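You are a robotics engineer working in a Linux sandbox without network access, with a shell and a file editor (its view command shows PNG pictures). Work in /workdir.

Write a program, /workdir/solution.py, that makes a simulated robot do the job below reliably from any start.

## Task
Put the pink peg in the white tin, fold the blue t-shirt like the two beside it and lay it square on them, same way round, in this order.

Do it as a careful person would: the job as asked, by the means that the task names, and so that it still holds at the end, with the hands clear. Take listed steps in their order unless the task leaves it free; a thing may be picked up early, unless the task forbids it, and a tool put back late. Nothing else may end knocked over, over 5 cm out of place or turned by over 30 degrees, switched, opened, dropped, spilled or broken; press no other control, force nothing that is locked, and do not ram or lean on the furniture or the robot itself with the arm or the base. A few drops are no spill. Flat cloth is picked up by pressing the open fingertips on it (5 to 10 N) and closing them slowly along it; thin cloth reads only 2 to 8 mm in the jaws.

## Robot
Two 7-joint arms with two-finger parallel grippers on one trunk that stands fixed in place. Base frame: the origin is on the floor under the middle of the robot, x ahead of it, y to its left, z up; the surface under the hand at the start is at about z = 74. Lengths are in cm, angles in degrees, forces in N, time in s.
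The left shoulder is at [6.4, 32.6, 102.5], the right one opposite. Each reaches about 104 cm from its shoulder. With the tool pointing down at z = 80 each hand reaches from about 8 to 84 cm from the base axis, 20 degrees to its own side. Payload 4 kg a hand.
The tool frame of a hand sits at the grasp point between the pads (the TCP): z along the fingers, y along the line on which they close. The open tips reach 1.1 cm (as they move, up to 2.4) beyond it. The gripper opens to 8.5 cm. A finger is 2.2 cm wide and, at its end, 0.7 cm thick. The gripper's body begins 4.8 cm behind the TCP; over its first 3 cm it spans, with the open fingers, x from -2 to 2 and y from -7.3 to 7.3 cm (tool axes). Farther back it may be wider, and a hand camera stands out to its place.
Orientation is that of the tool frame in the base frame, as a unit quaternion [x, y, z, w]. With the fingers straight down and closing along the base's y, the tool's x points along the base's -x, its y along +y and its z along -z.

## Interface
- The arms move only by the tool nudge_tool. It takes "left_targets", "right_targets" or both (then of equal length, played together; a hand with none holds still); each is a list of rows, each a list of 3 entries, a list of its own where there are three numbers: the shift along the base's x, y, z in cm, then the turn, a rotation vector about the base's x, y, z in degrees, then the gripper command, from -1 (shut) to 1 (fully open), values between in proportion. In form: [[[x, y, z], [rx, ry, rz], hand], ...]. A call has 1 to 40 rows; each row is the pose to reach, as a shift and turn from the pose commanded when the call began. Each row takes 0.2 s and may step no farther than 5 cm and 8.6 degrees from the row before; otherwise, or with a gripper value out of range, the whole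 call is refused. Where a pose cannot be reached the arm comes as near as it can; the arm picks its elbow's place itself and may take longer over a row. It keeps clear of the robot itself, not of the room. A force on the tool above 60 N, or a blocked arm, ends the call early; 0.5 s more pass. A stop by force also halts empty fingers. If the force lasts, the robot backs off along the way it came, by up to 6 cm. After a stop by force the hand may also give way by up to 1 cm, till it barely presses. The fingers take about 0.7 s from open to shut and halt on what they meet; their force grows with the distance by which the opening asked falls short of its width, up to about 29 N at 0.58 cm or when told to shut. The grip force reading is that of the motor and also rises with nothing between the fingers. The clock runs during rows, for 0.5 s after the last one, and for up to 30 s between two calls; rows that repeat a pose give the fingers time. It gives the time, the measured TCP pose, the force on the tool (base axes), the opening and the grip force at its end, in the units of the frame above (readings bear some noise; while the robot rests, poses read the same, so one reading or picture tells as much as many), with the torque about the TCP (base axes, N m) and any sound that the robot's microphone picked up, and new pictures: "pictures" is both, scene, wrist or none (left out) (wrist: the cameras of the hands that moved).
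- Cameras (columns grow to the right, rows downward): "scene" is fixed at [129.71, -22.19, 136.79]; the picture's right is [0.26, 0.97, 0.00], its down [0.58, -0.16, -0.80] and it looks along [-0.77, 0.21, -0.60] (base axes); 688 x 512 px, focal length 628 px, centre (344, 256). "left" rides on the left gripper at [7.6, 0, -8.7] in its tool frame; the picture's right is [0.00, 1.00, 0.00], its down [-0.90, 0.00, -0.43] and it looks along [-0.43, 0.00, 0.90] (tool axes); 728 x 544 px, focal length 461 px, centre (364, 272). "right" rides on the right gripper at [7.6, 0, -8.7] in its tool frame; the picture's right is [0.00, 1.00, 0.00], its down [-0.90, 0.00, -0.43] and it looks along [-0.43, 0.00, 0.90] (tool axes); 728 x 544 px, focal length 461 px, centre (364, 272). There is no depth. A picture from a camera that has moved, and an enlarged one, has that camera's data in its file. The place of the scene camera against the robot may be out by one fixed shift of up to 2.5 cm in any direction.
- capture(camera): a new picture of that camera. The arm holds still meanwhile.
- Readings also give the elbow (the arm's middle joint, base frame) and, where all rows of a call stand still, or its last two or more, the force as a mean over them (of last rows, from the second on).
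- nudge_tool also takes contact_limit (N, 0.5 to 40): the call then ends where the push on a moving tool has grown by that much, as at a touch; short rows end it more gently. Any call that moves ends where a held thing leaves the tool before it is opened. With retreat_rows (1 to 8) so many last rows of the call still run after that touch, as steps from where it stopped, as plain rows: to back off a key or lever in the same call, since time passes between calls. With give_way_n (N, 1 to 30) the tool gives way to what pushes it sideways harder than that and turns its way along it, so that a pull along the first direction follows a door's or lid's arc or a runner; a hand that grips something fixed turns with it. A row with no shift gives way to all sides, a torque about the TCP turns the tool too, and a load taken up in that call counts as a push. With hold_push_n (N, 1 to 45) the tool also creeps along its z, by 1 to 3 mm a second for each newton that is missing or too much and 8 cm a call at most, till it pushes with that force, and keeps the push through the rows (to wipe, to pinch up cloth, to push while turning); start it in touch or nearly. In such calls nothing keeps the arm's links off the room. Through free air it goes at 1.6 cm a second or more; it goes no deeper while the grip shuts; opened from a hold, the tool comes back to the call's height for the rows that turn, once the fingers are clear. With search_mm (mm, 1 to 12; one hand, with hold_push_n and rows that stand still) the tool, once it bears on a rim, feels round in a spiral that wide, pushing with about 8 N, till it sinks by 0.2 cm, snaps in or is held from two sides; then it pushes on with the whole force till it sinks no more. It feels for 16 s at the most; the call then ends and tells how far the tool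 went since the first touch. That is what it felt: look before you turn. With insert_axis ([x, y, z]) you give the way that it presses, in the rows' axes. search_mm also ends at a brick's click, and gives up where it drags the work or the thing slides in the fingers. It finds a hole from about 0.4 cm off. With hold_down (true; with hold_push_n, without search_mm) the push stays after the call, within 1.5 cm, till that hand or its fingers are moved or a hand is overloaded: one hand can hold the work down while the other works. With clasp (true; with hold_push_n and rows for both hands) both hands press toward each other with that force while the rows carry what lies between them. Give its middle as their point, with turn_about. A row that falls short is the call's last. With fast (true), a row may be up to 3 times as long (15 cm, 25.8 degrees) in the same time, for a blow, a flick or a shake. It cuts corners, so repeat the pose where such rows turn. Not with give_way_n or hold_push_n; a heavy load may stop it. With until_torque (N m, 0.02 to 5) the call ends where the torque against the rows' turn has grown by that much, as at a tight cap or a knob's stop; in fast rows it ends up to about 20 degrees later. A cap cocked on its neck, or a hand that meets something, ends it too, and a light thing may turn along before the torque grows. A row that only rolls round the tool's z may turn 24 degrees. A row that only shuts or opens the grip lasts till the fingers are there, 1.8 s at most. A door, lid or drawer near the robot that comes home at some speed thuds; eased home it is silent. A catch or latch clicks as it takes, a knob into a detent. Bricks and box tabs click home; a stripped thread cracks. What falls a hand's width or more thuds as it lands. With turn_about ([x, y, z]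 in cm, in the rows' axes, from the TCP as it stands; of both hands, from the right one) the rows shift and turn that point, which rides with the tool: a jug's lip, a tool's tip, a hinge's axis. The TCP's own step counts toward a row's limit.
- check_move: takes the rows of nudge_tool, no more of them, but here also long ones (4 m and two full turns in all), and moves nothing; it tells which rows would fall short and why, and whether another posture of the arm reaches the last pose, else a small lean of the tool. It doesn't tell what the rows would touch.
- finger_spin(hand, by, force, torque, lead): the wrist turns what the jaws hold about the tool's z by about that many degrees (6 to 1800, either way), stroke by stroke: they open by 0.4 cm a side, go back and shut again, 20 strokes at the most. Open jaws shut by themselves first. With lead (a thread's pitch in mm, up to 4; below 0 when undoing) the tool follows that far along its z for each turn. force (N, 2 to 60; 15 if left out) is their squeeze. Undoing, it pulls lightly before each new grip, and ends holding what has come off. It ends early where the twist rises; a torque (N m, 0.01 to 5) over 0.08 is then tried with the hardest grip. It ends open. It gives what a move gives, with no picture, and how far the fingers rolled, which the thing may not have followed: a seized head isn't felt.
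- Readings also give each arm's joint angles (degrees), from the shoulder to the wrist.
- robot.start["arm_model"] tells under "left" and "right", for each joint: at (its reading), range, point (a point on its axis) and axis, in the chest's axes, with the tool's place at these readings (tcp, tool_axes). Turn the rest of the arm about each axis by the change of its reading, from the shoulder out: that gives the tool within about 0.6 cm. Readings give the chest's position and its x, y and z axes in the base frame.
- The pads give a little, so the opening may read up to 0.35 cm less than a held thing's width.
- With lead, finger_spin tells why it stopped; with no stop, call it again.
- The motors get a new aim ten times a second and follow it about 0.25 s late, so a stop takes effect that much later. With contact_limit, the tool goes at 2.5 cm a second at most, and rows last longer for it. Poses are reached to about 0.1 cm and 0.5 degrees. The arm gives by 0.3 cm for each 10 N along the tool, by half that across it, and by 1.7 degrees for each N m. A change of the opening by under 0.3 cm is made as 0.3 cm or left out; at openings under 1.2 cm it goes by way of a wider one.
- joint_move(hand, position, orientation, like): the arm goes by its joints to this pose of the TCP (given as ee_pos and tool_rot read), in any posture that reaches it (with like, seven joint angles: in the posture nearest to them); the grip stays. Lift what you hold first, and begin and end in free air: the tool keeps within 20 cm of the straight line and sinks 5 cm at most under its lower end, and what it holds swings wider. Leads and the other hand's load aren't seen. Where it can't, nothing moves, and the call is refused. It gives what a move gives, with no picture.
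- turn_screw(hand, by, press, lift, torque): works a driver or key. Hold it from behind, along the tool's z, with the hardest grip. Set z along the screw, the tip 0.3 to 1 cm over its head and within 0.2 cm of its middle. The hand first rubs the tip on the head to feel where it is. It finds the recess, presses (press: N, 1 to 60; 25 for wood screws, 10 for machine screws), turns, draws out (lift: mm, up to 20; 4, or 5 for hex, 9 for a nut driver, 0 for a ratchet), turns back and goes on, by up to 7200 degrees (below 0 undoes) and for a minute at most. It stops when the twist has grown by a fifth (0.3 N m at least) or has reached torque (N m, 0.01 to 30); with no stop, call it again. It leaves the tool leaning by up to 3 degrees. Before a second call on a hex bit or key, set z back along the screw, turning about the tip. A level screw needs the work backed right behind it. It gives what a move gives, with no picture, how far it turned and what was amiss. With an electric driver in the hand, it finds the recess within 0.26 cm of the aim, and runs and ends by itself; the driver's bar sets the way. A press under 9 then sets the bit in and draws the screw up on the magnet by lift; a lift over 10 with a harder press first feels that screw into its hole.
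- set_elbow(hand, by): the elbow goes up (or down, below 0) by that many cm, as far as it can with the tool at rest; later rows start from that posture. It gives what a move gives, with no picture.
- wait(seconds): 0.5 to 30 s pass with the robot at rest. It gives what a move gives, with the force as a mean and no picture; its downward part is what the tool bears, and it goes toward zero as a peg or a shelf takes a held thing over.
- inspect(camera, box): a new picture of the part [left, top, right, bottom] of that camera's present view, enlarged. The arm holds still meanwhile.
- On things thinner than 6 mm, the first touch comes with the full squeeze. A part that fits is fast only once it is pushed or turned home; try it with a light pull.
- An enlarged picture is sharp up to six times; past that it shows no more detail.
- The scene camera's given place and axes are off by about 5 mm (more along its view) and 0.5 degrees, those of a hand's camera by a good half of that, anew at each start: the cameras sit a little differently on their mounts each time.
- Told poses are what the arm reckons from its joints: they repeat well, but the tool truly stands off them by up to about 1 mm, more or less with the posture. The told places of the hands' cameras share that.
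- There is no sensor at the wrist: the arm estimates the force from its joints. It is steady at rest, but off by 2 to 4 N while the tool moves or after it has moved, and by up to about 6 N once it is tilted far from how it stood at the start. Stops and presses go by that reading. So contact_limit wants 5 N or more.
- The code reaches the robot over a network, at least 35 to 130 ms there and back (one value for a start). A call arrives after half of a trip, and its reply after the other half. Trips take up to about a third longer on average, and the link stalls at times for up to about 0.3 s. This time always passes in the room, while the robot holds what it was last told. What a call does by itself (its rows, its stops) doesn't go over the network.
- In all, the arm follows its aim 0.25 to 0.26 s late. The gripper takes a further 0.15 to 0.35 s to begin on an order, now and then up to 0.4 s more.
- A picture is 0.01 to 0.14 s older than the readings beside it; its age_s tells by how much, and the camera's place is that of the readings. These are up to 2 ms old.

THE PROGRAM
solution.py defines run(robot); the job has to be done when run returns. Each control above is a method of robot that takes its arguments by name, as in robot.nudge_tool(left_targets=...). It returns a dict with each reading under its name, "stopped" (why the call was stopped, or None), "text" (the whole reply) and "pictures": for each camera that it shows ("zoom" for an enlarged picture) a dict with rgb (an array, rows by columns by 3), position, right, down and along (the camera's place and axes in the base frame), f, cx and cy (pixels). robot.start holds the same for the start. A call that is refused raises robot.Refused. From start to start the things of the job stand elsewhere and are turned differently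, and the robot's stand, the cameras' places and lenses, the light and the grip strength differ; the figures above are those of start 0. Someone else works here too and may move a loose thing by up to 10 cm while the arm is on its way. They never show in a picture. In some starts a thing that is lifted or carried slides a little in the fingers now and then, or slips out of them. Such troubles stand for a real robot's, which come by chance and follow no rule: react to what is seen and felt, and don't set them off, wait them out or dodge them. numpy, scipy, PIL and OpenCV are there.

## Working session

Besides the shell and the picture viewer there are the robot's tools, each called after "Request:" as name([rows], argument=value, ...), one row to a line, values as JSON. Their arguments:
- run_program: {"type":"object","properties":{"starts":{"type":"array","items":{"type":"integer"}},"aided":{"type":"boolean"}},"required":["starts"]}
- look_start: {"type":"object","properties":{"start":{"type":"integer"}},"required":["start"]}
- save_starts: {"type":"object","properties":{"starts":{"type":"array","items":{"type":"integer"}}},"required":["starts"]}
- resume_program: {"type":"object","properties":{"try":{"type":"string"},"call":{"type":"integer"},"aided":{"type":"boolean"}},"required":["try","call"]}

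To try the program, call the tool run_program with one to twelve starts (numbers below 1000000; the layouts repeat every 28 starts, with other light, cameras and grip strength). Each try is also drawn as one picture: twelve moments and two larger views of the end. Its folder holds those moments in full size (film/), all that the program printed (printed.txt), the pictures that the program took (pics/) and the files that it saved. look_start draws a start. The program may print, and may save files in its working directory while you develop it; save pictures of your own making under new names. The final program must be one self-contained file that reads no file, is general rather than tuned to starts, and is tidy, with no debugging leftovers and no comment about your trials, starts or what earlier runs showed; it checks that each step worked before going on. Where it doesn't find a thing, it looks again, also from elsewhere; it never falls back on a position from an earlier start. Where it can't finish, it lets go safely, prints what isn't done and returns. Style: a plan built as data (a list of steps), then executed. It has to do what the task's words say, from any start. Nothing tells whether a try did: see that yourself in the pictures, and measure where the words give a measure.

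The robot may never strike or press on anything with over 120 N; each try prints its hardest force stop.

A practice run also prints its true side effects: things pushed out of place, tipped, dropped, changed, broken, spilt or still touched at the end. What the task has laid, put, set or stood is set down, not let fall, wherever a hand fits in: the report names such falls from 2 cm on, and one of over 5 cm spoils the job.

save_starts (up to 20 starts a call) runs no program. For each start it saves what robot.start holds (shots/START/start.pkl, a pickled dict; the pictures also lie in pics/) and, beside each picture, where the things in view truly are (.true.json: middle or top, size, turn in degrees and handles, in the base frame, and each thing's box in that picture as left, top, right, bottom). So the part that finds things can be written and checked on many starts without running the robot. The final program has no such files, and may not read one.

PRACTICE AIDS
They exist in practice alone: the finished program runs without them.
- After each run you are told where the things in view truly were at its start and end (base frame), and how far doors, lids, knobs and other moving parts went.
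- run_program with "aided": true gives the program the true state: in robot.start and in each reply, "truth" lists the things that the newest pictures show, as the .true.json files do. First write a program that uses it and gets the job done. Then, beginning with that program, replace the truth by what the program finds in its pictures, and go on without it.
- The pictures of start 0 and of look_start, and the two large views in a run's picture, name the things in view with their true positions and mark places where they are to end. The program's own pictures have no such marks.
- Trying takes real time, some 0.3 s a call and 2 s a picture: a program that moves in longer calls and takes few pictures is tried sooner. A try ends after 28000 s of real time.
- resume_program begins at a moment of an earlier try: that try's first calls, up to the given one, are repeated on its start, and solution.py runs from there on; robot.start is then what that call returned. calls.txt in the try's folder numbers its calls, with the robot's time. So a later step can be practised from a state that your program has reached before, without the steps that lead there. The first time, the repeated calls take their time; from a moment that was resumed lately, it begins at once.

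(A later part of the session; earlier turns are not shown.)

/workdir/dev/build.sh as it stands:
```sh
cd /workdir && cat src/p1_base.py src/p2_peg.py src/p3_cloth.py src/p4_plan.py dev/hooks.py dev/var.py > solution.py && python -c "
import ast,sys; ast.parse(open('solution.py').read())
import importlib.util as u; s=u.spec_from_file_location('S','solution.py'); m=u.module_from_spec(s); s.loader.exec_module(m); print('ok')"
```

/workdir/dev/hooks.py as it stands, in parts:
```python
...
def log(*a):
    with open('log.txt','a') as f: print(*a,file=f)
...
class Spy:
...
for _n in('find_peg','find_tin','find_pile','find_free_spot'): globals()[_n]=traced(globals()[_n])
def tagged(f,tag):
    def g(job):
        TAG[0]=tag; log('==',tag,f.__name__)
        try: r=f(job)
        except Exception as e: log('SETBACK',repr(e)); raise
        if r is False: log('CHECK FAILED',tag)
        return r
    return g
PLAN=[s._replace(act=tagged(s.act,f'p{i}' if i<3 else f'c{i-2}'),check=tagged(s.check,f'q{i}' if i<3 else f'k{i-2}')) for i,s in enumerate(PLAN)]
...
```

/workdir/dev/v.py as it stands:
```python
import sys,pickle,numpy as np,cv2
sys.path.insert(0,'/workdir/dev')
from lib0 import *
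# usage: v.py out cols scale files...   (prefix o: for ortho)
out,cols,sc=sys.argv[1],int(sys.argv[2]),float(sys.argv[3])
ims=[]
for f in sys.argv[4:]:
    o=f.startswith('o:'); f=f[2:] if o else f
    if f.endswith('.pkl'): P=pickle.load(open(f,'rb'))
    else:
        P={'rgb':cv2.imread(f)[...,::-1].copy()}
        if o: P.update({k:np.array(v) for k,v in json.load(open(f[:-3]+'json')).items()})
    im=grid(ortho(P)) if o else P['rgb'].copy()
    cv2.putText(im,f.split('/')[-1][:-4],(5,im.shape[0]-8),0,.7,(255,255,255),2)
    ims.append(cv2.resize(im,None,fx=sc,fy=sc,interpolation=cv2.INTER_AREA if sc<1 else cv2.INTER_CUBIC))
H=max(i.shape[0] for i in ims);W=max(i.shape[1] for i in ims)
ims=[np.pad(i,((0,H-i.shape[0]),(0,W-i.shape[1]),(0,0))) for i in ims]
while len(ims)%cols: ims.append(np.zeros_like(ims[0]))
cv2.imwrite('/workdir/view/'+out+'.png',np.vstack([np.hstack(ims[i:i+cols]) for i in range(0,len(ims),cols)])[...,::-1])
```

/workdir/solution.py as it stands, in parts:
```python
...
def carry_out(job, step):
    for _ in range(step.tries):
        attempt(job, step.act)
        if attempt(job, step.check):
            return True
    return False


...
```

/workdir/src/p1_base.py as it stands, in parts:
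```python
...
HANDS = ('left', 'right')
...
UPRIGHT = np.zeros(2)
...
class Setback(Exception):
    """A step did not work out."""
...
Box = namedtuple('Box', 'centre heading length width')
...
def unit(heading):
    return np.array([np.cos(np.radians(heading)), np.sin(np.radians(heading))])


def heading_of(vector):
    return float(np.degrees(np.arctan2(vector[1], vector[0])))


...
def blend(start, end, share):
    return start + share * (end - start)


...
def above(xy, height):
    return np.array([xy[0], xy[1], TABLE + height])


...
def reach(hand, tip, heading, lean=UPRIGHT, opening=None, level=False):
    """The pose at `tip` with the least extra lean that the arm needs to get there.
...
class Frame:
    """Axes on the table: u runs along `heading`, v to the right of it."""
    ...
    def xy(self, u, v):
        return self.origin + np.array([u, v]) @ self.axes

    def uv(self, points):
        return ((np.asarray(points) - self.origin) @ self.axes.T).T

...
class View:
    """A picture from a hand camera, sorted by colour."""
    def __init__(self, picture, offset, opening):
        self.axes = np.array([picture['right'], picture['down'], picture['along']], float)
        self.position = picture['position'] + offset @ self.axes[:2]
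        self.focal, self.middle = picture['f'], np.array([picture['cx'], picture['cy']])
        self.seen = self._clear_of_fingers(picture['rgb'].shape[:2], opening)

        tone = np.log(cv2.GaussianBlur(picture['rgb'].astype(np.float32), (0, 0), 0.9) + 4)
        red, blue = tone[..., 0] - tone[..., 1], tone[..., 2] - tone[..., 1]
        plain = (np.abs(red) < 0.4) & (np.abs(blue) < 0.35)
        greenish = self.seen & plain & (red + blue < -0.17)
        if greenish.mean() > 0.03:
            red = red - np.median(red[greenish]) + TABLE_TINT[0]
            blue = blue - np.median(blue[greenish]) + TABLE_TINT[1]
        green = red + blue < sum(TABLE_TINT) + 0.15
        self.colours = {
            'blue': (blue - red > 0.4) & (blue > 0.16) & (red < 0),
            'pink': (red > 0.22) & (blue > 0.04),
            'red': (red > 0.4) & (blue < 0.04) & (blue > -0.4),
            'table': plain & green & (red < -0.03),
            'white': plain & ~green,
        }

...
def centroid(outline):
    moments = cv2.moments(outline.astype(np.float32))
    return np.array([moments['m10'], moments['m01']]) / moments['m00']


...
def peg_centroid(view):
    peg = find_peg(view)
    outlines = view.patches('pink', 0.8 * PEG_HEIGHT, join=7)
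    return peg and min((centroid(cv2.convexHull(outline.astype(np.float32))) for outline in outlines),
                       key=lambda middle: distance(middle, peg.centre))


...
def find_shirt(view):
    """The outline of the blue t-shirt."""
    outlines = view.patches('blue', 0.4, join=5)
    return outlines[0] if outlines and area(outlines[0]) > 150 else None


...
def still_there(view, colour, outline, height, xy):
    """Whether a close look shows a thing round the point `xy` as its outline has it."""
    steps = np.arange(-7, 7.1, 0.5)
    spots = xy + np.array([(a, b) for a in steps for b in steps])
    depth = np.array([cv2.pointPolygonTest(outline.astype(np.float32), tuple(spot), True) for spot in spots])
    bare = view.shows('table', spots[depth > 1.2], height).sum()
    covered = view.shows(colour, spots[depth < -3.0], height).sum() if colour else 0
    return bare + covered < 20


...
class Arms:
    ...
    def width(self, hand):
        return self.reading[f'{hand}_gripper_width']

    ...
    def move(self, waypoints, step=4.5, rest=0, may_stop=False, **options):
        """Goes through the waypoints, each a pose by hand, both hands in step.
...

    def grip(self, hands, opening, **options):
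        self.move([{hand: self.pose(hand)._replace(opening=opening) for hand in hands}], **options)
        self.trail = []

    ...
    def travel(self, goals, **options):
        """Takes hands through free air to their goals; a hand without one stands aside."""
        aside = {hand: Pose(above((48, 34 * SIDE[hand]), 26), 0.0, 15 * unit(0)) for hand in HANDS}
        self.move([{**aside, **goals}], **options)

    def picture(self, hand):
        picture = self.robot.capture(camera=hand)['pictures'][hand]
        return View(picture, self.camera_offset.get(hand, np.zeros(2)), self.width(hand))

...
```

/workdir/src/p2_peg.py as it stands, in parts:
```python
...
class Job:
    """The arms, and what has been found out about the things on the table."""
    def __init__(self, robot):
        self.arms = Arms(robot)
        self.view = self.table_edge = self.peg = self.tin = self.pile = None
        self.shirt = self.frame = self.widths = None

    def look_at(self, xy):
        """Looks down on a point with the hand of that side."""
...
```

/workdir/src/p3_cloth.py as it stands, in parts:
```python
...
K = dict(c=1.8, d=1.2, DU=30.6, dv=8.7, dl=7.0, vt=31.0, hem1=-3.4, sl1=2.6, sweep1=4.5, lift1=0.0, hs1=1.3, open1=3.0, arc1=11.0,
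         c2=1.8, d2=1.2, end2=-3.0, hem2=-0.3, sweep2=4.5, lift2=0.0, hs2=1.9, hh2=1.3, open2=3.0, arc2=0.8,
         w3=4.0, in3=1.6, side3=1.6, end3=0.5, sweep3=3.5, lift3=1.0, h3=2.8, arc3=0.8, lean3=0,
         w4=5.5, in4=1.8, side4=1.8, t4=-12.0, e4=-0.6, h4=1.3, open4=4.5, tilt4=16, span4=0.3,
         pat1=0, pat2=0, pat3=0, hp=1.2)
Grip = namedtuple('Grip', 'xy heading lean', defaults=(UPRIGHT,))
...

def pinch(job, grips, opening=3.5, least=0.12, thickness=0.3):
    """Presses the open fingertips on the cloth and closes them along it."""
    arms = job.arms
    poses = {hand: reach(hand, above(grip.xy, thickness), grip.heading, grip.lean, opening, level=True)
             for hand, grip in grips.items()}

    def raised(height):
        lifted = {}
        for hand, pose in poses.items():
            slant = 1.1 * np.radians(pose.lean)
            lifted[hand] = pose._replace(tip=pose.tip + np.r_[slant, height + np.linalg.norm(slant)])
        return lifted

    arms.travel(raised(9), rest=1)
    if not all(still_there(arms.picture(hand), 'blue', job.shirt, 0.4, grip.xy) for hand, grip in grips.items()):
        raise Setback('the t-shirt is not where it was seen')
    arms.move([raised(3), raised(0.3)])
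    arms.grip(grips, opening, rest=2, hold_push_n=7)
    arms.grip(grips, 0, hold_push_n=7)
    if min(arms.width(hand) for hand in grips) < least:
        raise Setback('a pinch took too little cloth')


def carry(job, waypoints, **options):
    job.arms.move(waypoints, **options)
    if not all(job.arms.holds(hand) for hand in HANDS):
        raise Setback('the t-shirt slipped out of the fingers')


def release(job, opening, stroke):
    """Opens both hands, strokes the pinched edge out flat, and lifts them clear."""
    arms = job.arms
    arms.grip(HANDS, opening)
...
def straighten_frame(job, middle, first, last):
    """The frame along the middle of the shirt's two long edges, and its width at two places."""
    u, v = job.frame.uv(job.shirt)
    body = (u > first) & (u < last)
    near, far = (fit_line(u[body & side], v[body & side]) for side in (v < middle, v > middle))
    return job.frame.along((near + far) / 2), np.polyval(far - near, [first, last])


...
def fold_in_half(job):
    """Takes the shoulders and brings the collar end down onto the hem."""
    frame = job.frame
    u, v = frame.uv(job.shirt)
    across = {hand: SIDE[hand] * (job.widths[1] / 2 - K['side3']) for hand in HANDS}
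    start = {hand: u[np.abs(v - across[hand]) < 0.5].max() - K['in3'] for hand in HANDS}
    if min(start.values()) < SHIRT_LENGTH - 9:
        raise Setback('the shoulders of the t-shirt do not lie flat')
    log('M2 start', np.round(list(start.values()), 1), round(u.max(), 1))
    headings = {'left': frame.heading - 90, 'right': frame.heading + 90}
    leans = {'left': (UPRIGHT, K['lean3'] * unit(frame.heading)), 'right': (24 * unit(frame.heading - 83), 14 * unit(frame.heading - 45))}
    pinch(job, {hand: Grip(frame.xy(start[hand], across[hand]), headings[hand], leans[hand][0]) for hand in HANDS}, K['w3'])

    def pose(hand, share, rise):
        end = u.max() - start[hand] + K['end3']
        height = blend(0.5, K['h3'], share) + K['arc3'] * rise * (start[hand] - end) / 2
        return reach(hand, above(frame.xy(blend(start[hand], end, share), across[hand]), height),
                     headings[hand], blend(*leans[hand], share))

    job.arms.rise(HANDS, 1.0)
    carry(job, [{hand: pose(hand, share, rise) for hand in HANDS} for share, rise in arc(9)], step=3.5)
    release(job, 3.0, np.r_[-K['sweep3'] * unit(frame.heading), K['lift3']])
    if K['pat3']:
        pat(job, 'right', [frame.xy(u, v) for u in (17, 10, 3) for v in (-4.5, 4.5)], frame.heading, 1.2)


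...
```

```bash
cd /workdir && for r in 010 013; do python dev/sm.py $r | grep -oE '^# [0-9]+|c[1-4] \[[0-9., ]+\]' | tr '\n' ' ' | sed 's/# /\n/g'; done; echo; grep -n "lean3\|in3\|w3" src_009/p3_cloth.py | head; cat > /tmp/t.py <<'E'
import pickle,numpy as np,cv2,glob,sys
sys.path.insert(0,'/workdir'); import solution as S
o=[]
for f in sorted(glob.glob('runs/0*_start*/00[4-8]_p0_*.pkl')):
    P=pickle.load(open(f,'rb'))
    tone=np.log(cv2.GaussianBlur(P['rgb'].astype(np.float32),(0,0),.9)+4); red,blue=tone[...,0]-tone[...,1],tone[...,2]-tone[...,1]
    plain=(abs(red)<.4)&(abs(blue)<.35); g=plain&(red+blue<-.17)
    o.append((np.median(red[g]),np.median(blue[g])))
o=np.array(o); print(len(o),np.percentile(o,[0,5,50,95,100],axis=0).round(3))
E
python /tmp/t.py
```

```text
2 c1 [0.32, 0.24] c2 [0.24, 0.19] c3 [0.24, 0.19] c4 [0.68, 0.65] 
18 c1 [0.48, 0.22] c2 [0.22, 0.18] c3 [0.3, 0.33] c4 [0.63, 0.85] 
19 c1 [0.29, 0.35] c2 [0.24, 0.24] c3 [0.24, 0.32] c4 [0.83, 0.8] 
22 c1 [0.48, 0.35] c2 [0.29, 0.32] c3 [0.29, 0.32] c4 [0.8, 0.77] 
29 c1 [0.48, 0.36] c2 [0.24, 0.24] c3 [0.32, 0.28] c4 [0.76, 0.88] 
35 c1 [0.4, 0.23] c2 [0.23, 0.23] c3 [0.23, 0.26] c4 [0.43, 0.82] c4 [0.76, 0.82] 
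38 c1 [0.55, 0.4] c2 [0.4, 0.25] c3 [0.33, 0.33] c4 [0.88, 0.88] 
55 c1 [0.3, 0.22] c2 [0.3, 0.22] c3 [0.18, 0.22] c4 [0.7, 0.59] 
0 c1 [0.55, 0.2] c2 [0.33, 0.24] c3 [0.24, 0.33] c4 [0.59, 0.77] 
4 c1 [0.29, 0.33] c2 [0.4, 0.23] c3 [0.52, 0.23] c4 [0.75, 0.81] 
5 c1 [0.4, 0.22] c2 [0.22, 0.25] c3 [0.22, 0.36] c4 [0.83, 0.76] 
9 c1 [0.59, 0.29] c2 [0.23, 0.32] c3 [0.23, 0.29] c4 [0.68, 0.72] 
10 c1 [0.36, 0.63] c2 [0.24, 0.27] c3 [0.0, 0.36] c3 [0.0, 0.45] c3 [0.0, 0.36] 
15 c1 [0.45, 0.35] c2 [0.2, 0.33] c3 [0.25, 0.33] c4 [0.8, 0.72] 
16 c1 [0.32, 0.32] c2 [0.25, 0.29] c3 [0.11, 0.14] c3 [0.0, 0.25] c3 [0.47, 0.32] c4 [0.72, 0.65] 
20 c1 [0.28, 0.32] c2 [0.23, 0.23] c3 [0.28, 0.28] c4 [0.85, 0.71] c4 [0.76, 0.48] c4 [0.85, 0.44] c4 [1.08, 0.39] 
21 c1 [0.36, 0.33] c2 [0.23, 0.23] c3 [0.29, 0.2] c4 [0.85, 0.75] 
23 c1 [0.4, 0.32] c2 [0.21, 0.32] c3 [0.25, 0.32] c4 [0.65, 0.68] 
25 c1 [0.56, 0.49] c2 [0.43, 0.32] c3 [0.23, 0.29] c4 [0.76, 0.72] 
27 c1 [0.36, 0.36] c2 [0.44, 0.23] c3 [0.48, 0.36] c4 [0.63, 0.76] 
5:         w3=4.0, in3=1.6, side3=1.6, end3=0.0, sweep3=4.0, h3=2.8, arc3=0.8, lean3=20,
172:        start[hand] = np.array([u[np.abs(v - across) < 0.5].max() - K['in3'], across])
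177:    pinch(job, outline, {hand: Grip(frame.xy(*start[hand]), headings[hand], leans[hand]) for hand in HANDS}, K['w3'])
187:            waypoint[hand] = reach(hand, tip, headings[hand], leans[hand] + K['lean3'] * share * along)
60 [[-0.274 -0.209]
 [-0.247 -0.203]
 [-0.193 -0.153]
 [-0.125 -0.094]
 [-0.104 -0.038]]
```

```bash
cd /workdir && cp -r src src_013 && python - <<'E'
import re
p='src/p1_base.py'; s=open(p).read()
s=s.replace("greenish = self.seen & plain & (red + blue < -0.17)","greenish = self.seen & plain & (red < -0.05) & (red + blue < -0.15)")
s=s.replace("steps = np.arange(-7, 7.1, 0.5)\n    spots = xy + np.array","steps = np.arange(-7, 7.1, 0.5)\n    spots = xy + np.array")
open(p,'w').write(s)
p='src/p2_peg.py'; s=open(p).read()
s=s.replace("        self.shirt = self.frame = self.widths = None\n","        self.shirt = self.frame = self.widths = None\n        self.missed = dict.fromkeys(HANDS, 0)\n")
open(p,'w').write(s)
p='src/p3_cloth.py'; s=open(p).read()
a=s.index('def pinch('); b=s.index('def carry(')
s=s[:a]+'''def pinch(job, grips, opening=3.5, least=0.12, thickness=0.3):
    """Presses the open fingertips on the cloth, closes them along it and returns where they hold it.

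    A hand that has missed before takes a wider bite, farther from the edge.
    """
    arms, points, poses = job.arms, {}, {}
    for hand, grip in grips.items():
        deeper = 0.7 * job.missed[hand]
        points[hand] = grip.xy + deeper * unit(heading_of(centroid(job.shirt) - grip.xy))
        poses[hand] = reach(hand, above(points[hand], thickness), grip.heading, grip.lean, opening + deeper, level=True)

    def raised(height):
        lifted = {}
        for hand, pose in poses.items():
            slant = 1.1 * np.radians(pose.lean)
            lifted[hand] = pose._replace(tip=pose.tip + np.r_[slant, height + np.linalg.norm(slant)])
        return lifted

    arms.travel(raised(9), rest=1)
    if not all(still_there(arms.picture(hand), 'blue', job.shirt, 0.4, points[hand]) for hand in HANDS):
        raise Setback('the t-shirt is not where it was seen')
    arms.move([raised(3), raised(0.3)])
    arms.move([{hand: arms.pose(hand) for hand in HANDS}], rest=2, hold_push_n=7)
    arms.grip(HANDS, 0, hold_push_n=7, rows=K['rows'])
    empty = [hand for hand in HANDS if arms.width(hand) < least]
    job.missed = {hand: job.missed[hand] + (hand in empty) if empty else 0 for hand in HANDS}
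    if empty:
        raise Setback('a pinch took too little cloth')
    return points


'''+s[b:]
s=s.replace("""    pinch(job, {hand: Grip(frame.xy(start[hand], across[hand]), headings[hand], leans[hand][0]) for hand in HANDS}, K['w3'])

    def pose(hand, share, rise):
        end = u.max() - start[hand] + K['end3']
        height = blend(0.5, K['h3'], share) + K['arc3'] * rise * (start[hand] - end) / 2
        return reach(hand, above(frame.xy(blend(start[hand], end, share), across[hand]), height),
                     headings[hand], blend(*leans[hand], share))
""","""    held = pinch(job, {hand: Grip(frame.xy(start[hand], across[hand]), headings[hand], leans[hand][0]) for hand in HANDS}, K['w3'])

    def pose(hand, share, rise):
        first, aside = frame.uv(held[hand])
        last = u.max() - first + K['end3']
        height = blend(0.5, K['h3'], share) + K['arc3'] * rise * (first - last) / 2
        return reach(hand, above(frame.xy(blend(first, last, share), aside), height),
                     headings[hand], blend(*leans[hand], share))
""")
s=s.replace("leans = {'left': (UPRIGHT, K['lean3'] * unit(frame.heading)),","leans = {'left': (K['tilt3'] * unit(frame.heading + K['dir3']), UPRIGHT),")
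s=s.replace("lean3=0,","tilt3=0, dir3=180, rows=1,")
open(p,'w').write(s)
p='src/p1_base.py'; s=open(p).read()
s=s.replace("""    def grip(self, hands, opening, **options):
        self.move([{hand: self.pose(hand)._replace(opening=opening) for hand in hands}], **options)
""","""    def grip(self, hands, opening, rows=1, **options):
        poses = {hand: self.pose(hand) for hand in hands}
        self.move([{hand: pose._replace(opening=blend(pose.opening, opening, share)) for hand, pose in poses.items()}
                   for share in np.linspace(0, 1, rows + 1)[1:]], **options)
""")
open(p,'w').write(s)
p='dev/hooks.py'; s=open(p).read()
s=s.replace("""        if r is False: log('CHECK FAILED',tag)
""","""        if r is False: log('CHECK FAILED',tag)
        if tag[0] in 'qk' and r: dump(job,tag)
""").replace("def tagged(f,tag):","""def dump(job,tag):
    a=job.arms; fr=job.frame and (job.frame.origin,job.frame.heading)
    pickle.dump(dict(call=a.robot.n,job={k:(tuple(v) if isinstance(v,Box) else v) for k,v in job.__dict__.items() if k not in('arms','view','frame')},frame=fr,off=a.camera_offset,op=a.opening,hd=a.heading),open(f'state_{tag}.pkl','wb')); log('STATE',tag,'call',a.robot.n)
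def load(robot,path):
    d=pickle.load(open(path,'rb')); job=Job(Spy(robot)); a=job.arms; a.robot.n=d['call']
    for k,v in d['job'].items(): setattr(job,k,Box(*v) if k in('peg','tin','pile') and v is not None else v)
    job.frame=d['frame'] and Frame(*d['frame']); a.camera_offset,a.opening,a.heading=d['off'],d['op'],d['hd']
    return job
def tagged(f,tag):""")
open(p,'w').write(s)
E
cat > /tmp/mk.py <<'E'
import sys,pickle,numpy as np
sys.path.insert(0,'/workdir'); import solution as S
R='/workdir/runs/013_start10/'
def V(n,off=np.zeros(2)):
    P=pickle.load(open(R+n+'.pkl','rb')); return S.View(P,off,P['w'])
off={}
for h,ns in(('left',('012_p1_left','014_p1_left')),('right',('029_p2_right','031_p2_right'))):
    vs=[V(n) for n in ns]; a,b=(S.peg_centroid(v) for v in vs)
    off[h]=np.linalg.solve((vs[0].axes-vs[1].axes)[:2,:2].T,b-a)
print(off)
class J: pass
j=J(); j.shirt=S.find_shirt(V('079_k2_left',off['left'])); j.frame=S.Frame((50.5,-10),101)
fr,w=S.straighten_frame(j,9,4,36); u,v=fr.uv(j.shirt); fr=S.Frame(fr.xy(np.median(u[(u<10)&(abs(v)<7)]),0),fr.heading); print(w,fr.origin,fr.heading,fr.uv(j.shirt)[0].max())
pickle.dump(dict(call=79,job=dict(shirt=j.shirt,widths=w,pile=(np.array([55.52,-31.18]),13.92,21.65,17.67),table_edge=40.),frame=(fr.origin,fr.heading),off=off,op=dict(left=8.5,right=3.),hd=dict(left=0.,right=0.)),open(R+'state_k2.pkl','wb'))
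E
sh dev/build.sh && cd /tmp && python /tmp/mk.py; sed -n 77,82p /workdir/runs/013_start10/calls.txt | cut -c1-150
cd /workdir && cat > dev/res.sh <<'E'
#!/bin/sh
# res.sh state.pkl first_step last_step "dict(...)"
cd /workdir; sh dev/build.sh; cat >> solution.py <<F
def run(robot):
    K.update($4); log('VAR',$4); job=load(robot,'/workdir/runs/$1')
    for step in PLAN[$2:$3+1]:
        if not carry_out(job,step._replace(tries=${5:-1})): break
F
E
sh dev/res.sh 013_start10/state_k2.pkl 5 5 "dict(rows=4)"
```

```text
ok
{'left': array([ 0.11375969, -0.04449588]), 'right': array([0.22510639, 0.04870708])}
[18.22935243 19.83282611] [ 60.33550539 -11.65728034] 100.41023483118259 44.02473075464153
77 144.2 s nudge_tool
78 148.1 s nudge_tool
79 148.2 s capture
80 154.6 s nudge_tool
81 154.7 s capture
82 154.8 s capture
ok
```

Request:
resume_program(try="013_start10", call=79, aided=true)

```text
start 10: the program ran to its end; ended at 178 s after 12 calls; force stops 0; side effects: none; picture: runs/014_start10/film.png
truly, at the start (base frame, cm): pink peg middle [49.7, 26.2, 74.7], turned 93.0 degrees; pelota tin top [77.2, -29.5, 74.4], turned -90.0 degrees; blue t-shirt middle [59.8, 6.2, 75.0], its own corners (two of the hem, then the upper outer ends) [[51.5, 18.4, 74.2], [43.3, -2.7, 74.2], [68.1, -15.7, 74.3], [58.3, 24.3, 74.1]], the middle of its top edge [76.1, 9.5, 74.2], 58% lying open; folded red t-shirt middle [56.0, -31.0, 77.1], turned -77.0 degrees; folded yellow t-shirt middle [57.0, -29.7, 75.0], turned -80.0 degrees; wing nut middle [48.5, 51.3, 75.2], turned -90.0 degrees; wing nut middle [54.0, 51.3, 75.2], turned -90.0 degrees; wing nut middle [59.5, 51.3, 75.2], turned -90.0 degrees; buffer middle [42.9, 51.7, 74.6], turned -90.0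 degrees; buffer middle [37.7, 51.7, 74.6], turned -90.0 degrees; buffer middle [32.5, 51.7, 74.6], turned -90.0 degrees
truly, at the end (base frame, cm): pink peg middle [76.8, -29.2, 75.1], turned -91.0 degrees; pelota tin top [77.2, -29.5, 74.4], turned -90.0 degrees; blue t-shirt middle [56.2, 12.3, 74.7], its own corners (two of the hem, then the upper outer ends) [[63.3, -9.6, 75.2], [59.8, -7.7, 74.6], [58.3, 22.9, 75.0], [50.0, 21.5, 75.6]], the middle of its top edge [53.9, 31.6, 74.2], 53% lying open; folded red t-shirt middle [56.0, -31.0, 77.1], turned -77.0 degrees; folded yellow t-shirt middle [57.0, -29.7, 75.0], turned -80.0 degrees; white tin middle [77.2, -29.5, 75.5], turned -90.0 degrees
Setback: a pinch took too little cloth
```

```bash
cd /workdir && sh dev/res.sh 013_start10/state_k2.pkl 5 5 "dict(tilt3=10)"; grep -h ' mv ' runs/014_start10/log.txt | cut -c1-200 | head -5
```

```text
ok
80 mv t=154.6 |l [61.1,30.1,85.6] Fz=-1.8 w=4.2 j=[-8,44,-19,79,16,59,-25] |r [44.3,26.7,85.8] Fz=0.2 w=3.87 j=[43,65,-57,62,76,72,91]  
83 mv t=156.0 |l [61.2,29.9,76.9] Fz=0.7 w=4.2 j=[-7,52,-18,82,19,48,-27] |r [44.4,26.7,77.2] Fz=0.1 w=3.87 j=[43,71,-54,65,81,65,85]  
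84 mv t=157.6 |l [61.2,29.8,76.7] Fz=5.0 w=3.93 j=[-7,52,-18,82,18,48,-28] |r [44.7,26.8,76.8] Fz=4.9 w=3.87 j=[43,72,-53,64,81,65,85]  
85 mv t=164.8 |l [61.3,29.8,76.8] Fz=7.1 w=0.0 j=[-6,52,-18,83,19,48,-27] |r [44.9,26.8,76.9] Fz=7.8 w=0.39 j=[43,72,-53,64,81,64,86]  
86 mv t=167.1 |l [61.3,29.7,77.0] Fz=0.0 w=3.0 j=[-6,52,-18,83,19,48,-27] |r [44.9,26.8,76.9] Fz=-0.1 w=3.45 j=[43,71,-53,64,81,64,85]  
```

Request:
resume_program(try="013_start10", call=79, aided=true)

```text
start 10: the program ran to its end; ended at 177 s after 13 calls; force stops 0; side effects: none; picture: runs/015_start10/film.png
truly, at the start (base frame, cm): pink peg middle [49.7, 26.2, 74.7], turned 93.0 degrees; pelota tin top [77.2, -29.5, 74.4], turned -90.0 degrees; blue t-shirt middle [59.8, 6.2, 75.0], its own corners (two of the hem, then the upper outer ends) [[51.5, 18.4, 74.2], [43.3, -2.7, 74.2], [68.1, -15.7, 74.3], [58.3, 24.3, 74.1]], the middle of its top edge [76.1, 9.5, 74.2], 58% lying open; folded red t-shirt middle [56.0, -31.0, 77.1], turned -77.0 degrees; folded yellow t-shirt middle [57.0, -29.7, 75.0], turned -80.0 degrees; wing nut middle [48.5, 51.3, 75.2], turned -90.0 degrees; wing nut middle [54.0, 51.3, 75.2], turned -90.0 degrees; wing nut middle [59.5, 51.3, 75.2], turned -90.0 degrees; buffer middle [42.9, 51.7, 74.6], turned -90.0 degrees; buffer middle [37.7, 51.7, 74.6], turned -90.0 degrees; buffer middle [32.5, 51.7, 74.6], turned -90.0 degrees
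truly, at the end (base frame, cm): pink peg middle [76.8, -29.2, 75.1], turned -91.0 degrees; pelota tin top [77.2, -29.5, 74.4], turned -90.0 degrees; blue t-shirt middle [58.2, -1.6, 75.4], its own corners (two of the hem, then the upper outer ends) [[62.5, -10.0, 75.1], [58.8, -8.1, 74.5], [55.6, -6.4, 75.0], [66.1, -2.7, 74.7]], the middle of its top edge [60.6, -12.3, 74.8], 27% lying open; wing nut middle [48.5, 51.3, 75.2], turned -90.0 degrees; wing nut middle [54.0, 51.3, 75.2], turned -90.0 degrees; buffer middle [42.9, 51.7, 74.6], turned -90.0 degrees; buffer middle [37.7, 51.7, 74.6], turned -90.0 degrees; wing nut middle [59.5, 51.3, 75.2], turned -90.0 degrees; buffer middle [32.5, 51.7, 74.6], turned -90.0 degrees; bearing ring middle [37.5, 64.0, 75.0], turned -90.0 degrees; drum head middle [57.5, 65.0, 75.1], turned -90.0 degrees
```

```bash
cd /workdir && python dev/sm.py 015 2>&1 | head -3;  grep -h ' mv ' runs/015_start10/log.txt | cut -c1-200 | sed -n 2,4p; sh dev/res.sh 013_start10/state_k2.pkl 5 5 "dict(in3=2.3,w3=4.7)"
```

```text
# 10 {tilt3=10}
   start [40.8 40.7] 44.0 c3 [0.33, 0.36] z78.1 width [17.9 19.5] head 100.1 v -9.7 9.9 u -2.3 20.6 
   TRUE centre [8.8, -28.2] neck [8.7, -17.2] corners [[-0.5, -38.7], [0.1, -18.2], [17.1, -17.4], [18.4, -37.1]] zc 75.4
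83 mv t=156.1 |l [61.1,30.2,77.0] Fz=0.6 w=4.2 j=[-14,52,-19,85,7,44,-14] |r [44.3,26.8,77.2] Fz=0.5 w=3.87 j=[43,71,-54,65,82,66,85]  
84 mv t=157.7 |l [61.2,30.2,76.7] Fz=5.1 w=3.93 j=[-13,52,-19,84,8,44,-14] |r [44.6,26.9,76.8] Fz=4.8 w=3.87 j=[43,72,-54,64,82,66,85]  
85 mv t=160.7 |l [61.3,30.0,76.9] Fz=7.1 w=0.33 j=[-14,52,-19,85,7,43,-14] |r [44.8,26.9,76.8] Fz=7.4 w=0.36 j=[43,72,-54,64,82,65,85]  
ok
```

Request:
resume_program(try="013_start10", call=79, aided=true)

```text
start 10: the program ran to its end; ended at 175 s after 13 calls; force stops 0; side effects: none; picture: runs/016_start10/film.png
truly, at the start (base frame, cm): pink peg middle [49.7, 26.2, 74.7], turned 93.0 degrees; pelota tin top [77.2, -29.5, 74.4], turned -90.0 degrees; blue t-shirt middle [59.8, 6.2, 75.0], its own corners (two of the hem, then the upper outer ends) [[51.5, 18.4, 74.2], [43.3, -2.7, 74.2], [68.1, -15.7, 74.3], [58.3, 24.3, 74.1]], the middle of its top edge [76.1, 9.5, 74.2], 58% lying open; folded red t-shirt middle [56.0, -31.0, 77.1], turned -77.0 degrees; folded yellow t-shirt middle [57.0, -29.7, 75.0], turned -80.0 degrees; wing nut middle [48.5, 51.3, 75.2], turned -90.0 degrees; wing nut middle [54.0, 51.3, 75.2], turned -90.0 degrees; wing nut middle [59.5, 51.3, 75.2], turned -90.0 degrees; buffer middle [42.9, 51.7, 74.6], turned -90.0 degrees; buffer middle [37.7, 51.7, 74.6], turned -90.0 degrees; buffer middle [32.5, 51.7, 74.6], turned -90.0 degrees
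truly, at the end (base frame, cm): pink peg middle [76.8, -29.2, 75.1], turned -91.0 degrees; pelota tin top [77.2, -29.5, 74.4], turned -90.0 degrees; blue t-shirt middle [58.2, -1.2, 75.5], its own corners (two of the hem, then the upper outer ends) [[62.8, -9.4, 75.0], [59.2, -7.4, 74.6], [61.6, -4.0, 77.2], [57.3, -5.8, 75.7]], the middle of its top edge [61.3, -10.9, 75.9], 26% lying open; wing nut middle [48.5, 51.3, 75.2], turned -90.0 degrees; wing nut middle [54.0, 51.3, 75.2], turned -90.0 degrees; buffer middle [42.9, 51.7, 74.6], turned -90.0 degrees; buffer middle [37.7, 51.7, 74.6], turned -90.0 degrees; wing nut middle [59.5, 51.3, 75.2], turned -90.0 degrees; buffer middle [32.5, 51.7, 74.6], turned -90.0 degrees; bearing ring middle [37.5, 64.0, 75.0], turned -90.0 degrees; drum head middle [57.5, 65.0, 75.1], turned -90.0 degrees
```

```bash
cd /workdir && python dev/sm.py 016 2>&1 | head -3;  grep -h ' mv ' runs/016_start10/log.txt | cut -c1-200 | sed -n 2,4p; python dev/v.py out 2 1 runs/015_start10/*k3*.pkl runs/016_start10/*k3*.pkl
```

```text
# 10 {in3=2.3, w3=4.7}
   start [40.1 40. ] 44.0 c3 [0.27, 0.36] z78.4 width [18. 19.2] head 100.2 v -9.8 10.0 u -1.4 21.0 
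   TRUE centre [8.8, -28.5] neck [9.7, -18.4] corners [[-0.1, -39.3], [0.6, -19.0], [17.7, -18.8], [18.8, -36.8]] zc 75.5
83 mv t=155.9 |l [61.3,29.3,76.8] Fz=1.1 w=4.68 j=[-6,52,-18,82,19,49,-28] |r [44.5,26.1,77.2] Fz=-0.1 w=4.77 j=[43,71,-54,66,81,65,84]  
84 mv t=157.1 |l [61.3,29.3,76.6] Fz=5.1 w=4.71 j=[-6,52,-18,82,19,48,-28] |r [44.8,26.2,76.7] Fz=4.5 w=4.8 j=[43,71,-53,65,81,65,84]  
85 mv t=160.0 |l [61.4,29.2,76.9] Fz=7.2 w=0.27 j=[-6,52,-18,82,19,48,-28] |r [45.0,26.3,76.9] Fz=7.5 w=0.36 j=[43,71,-53,65,81,65,84]  Traceback (most recent call last):
  File "/workdir/dev/v.py", line 13, in <module>
    im=grid(ortho(P)) if o else P['rgb'].copy()
                                ~^^^^^^^
KeyError: 'rgb'
```

View /workdir/view/out.png

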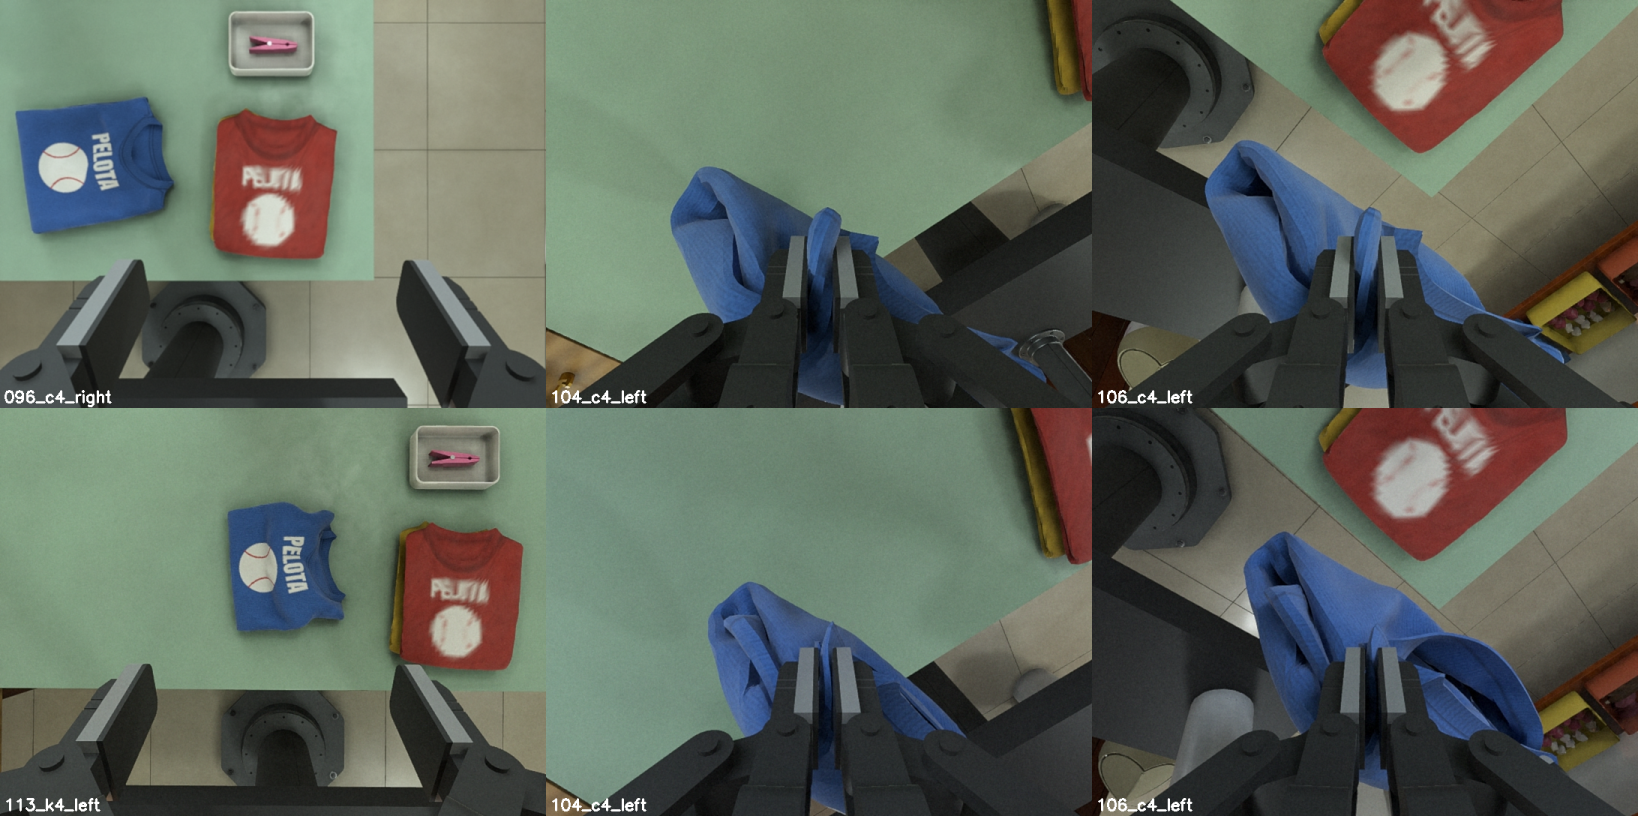

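```bash
cd /workdir && python dev/v.py out 2 1.1 runs/015_start10/0*k3*.pkl runs/016_start10/0*k3*.pkl
```

```text
(no output)
```

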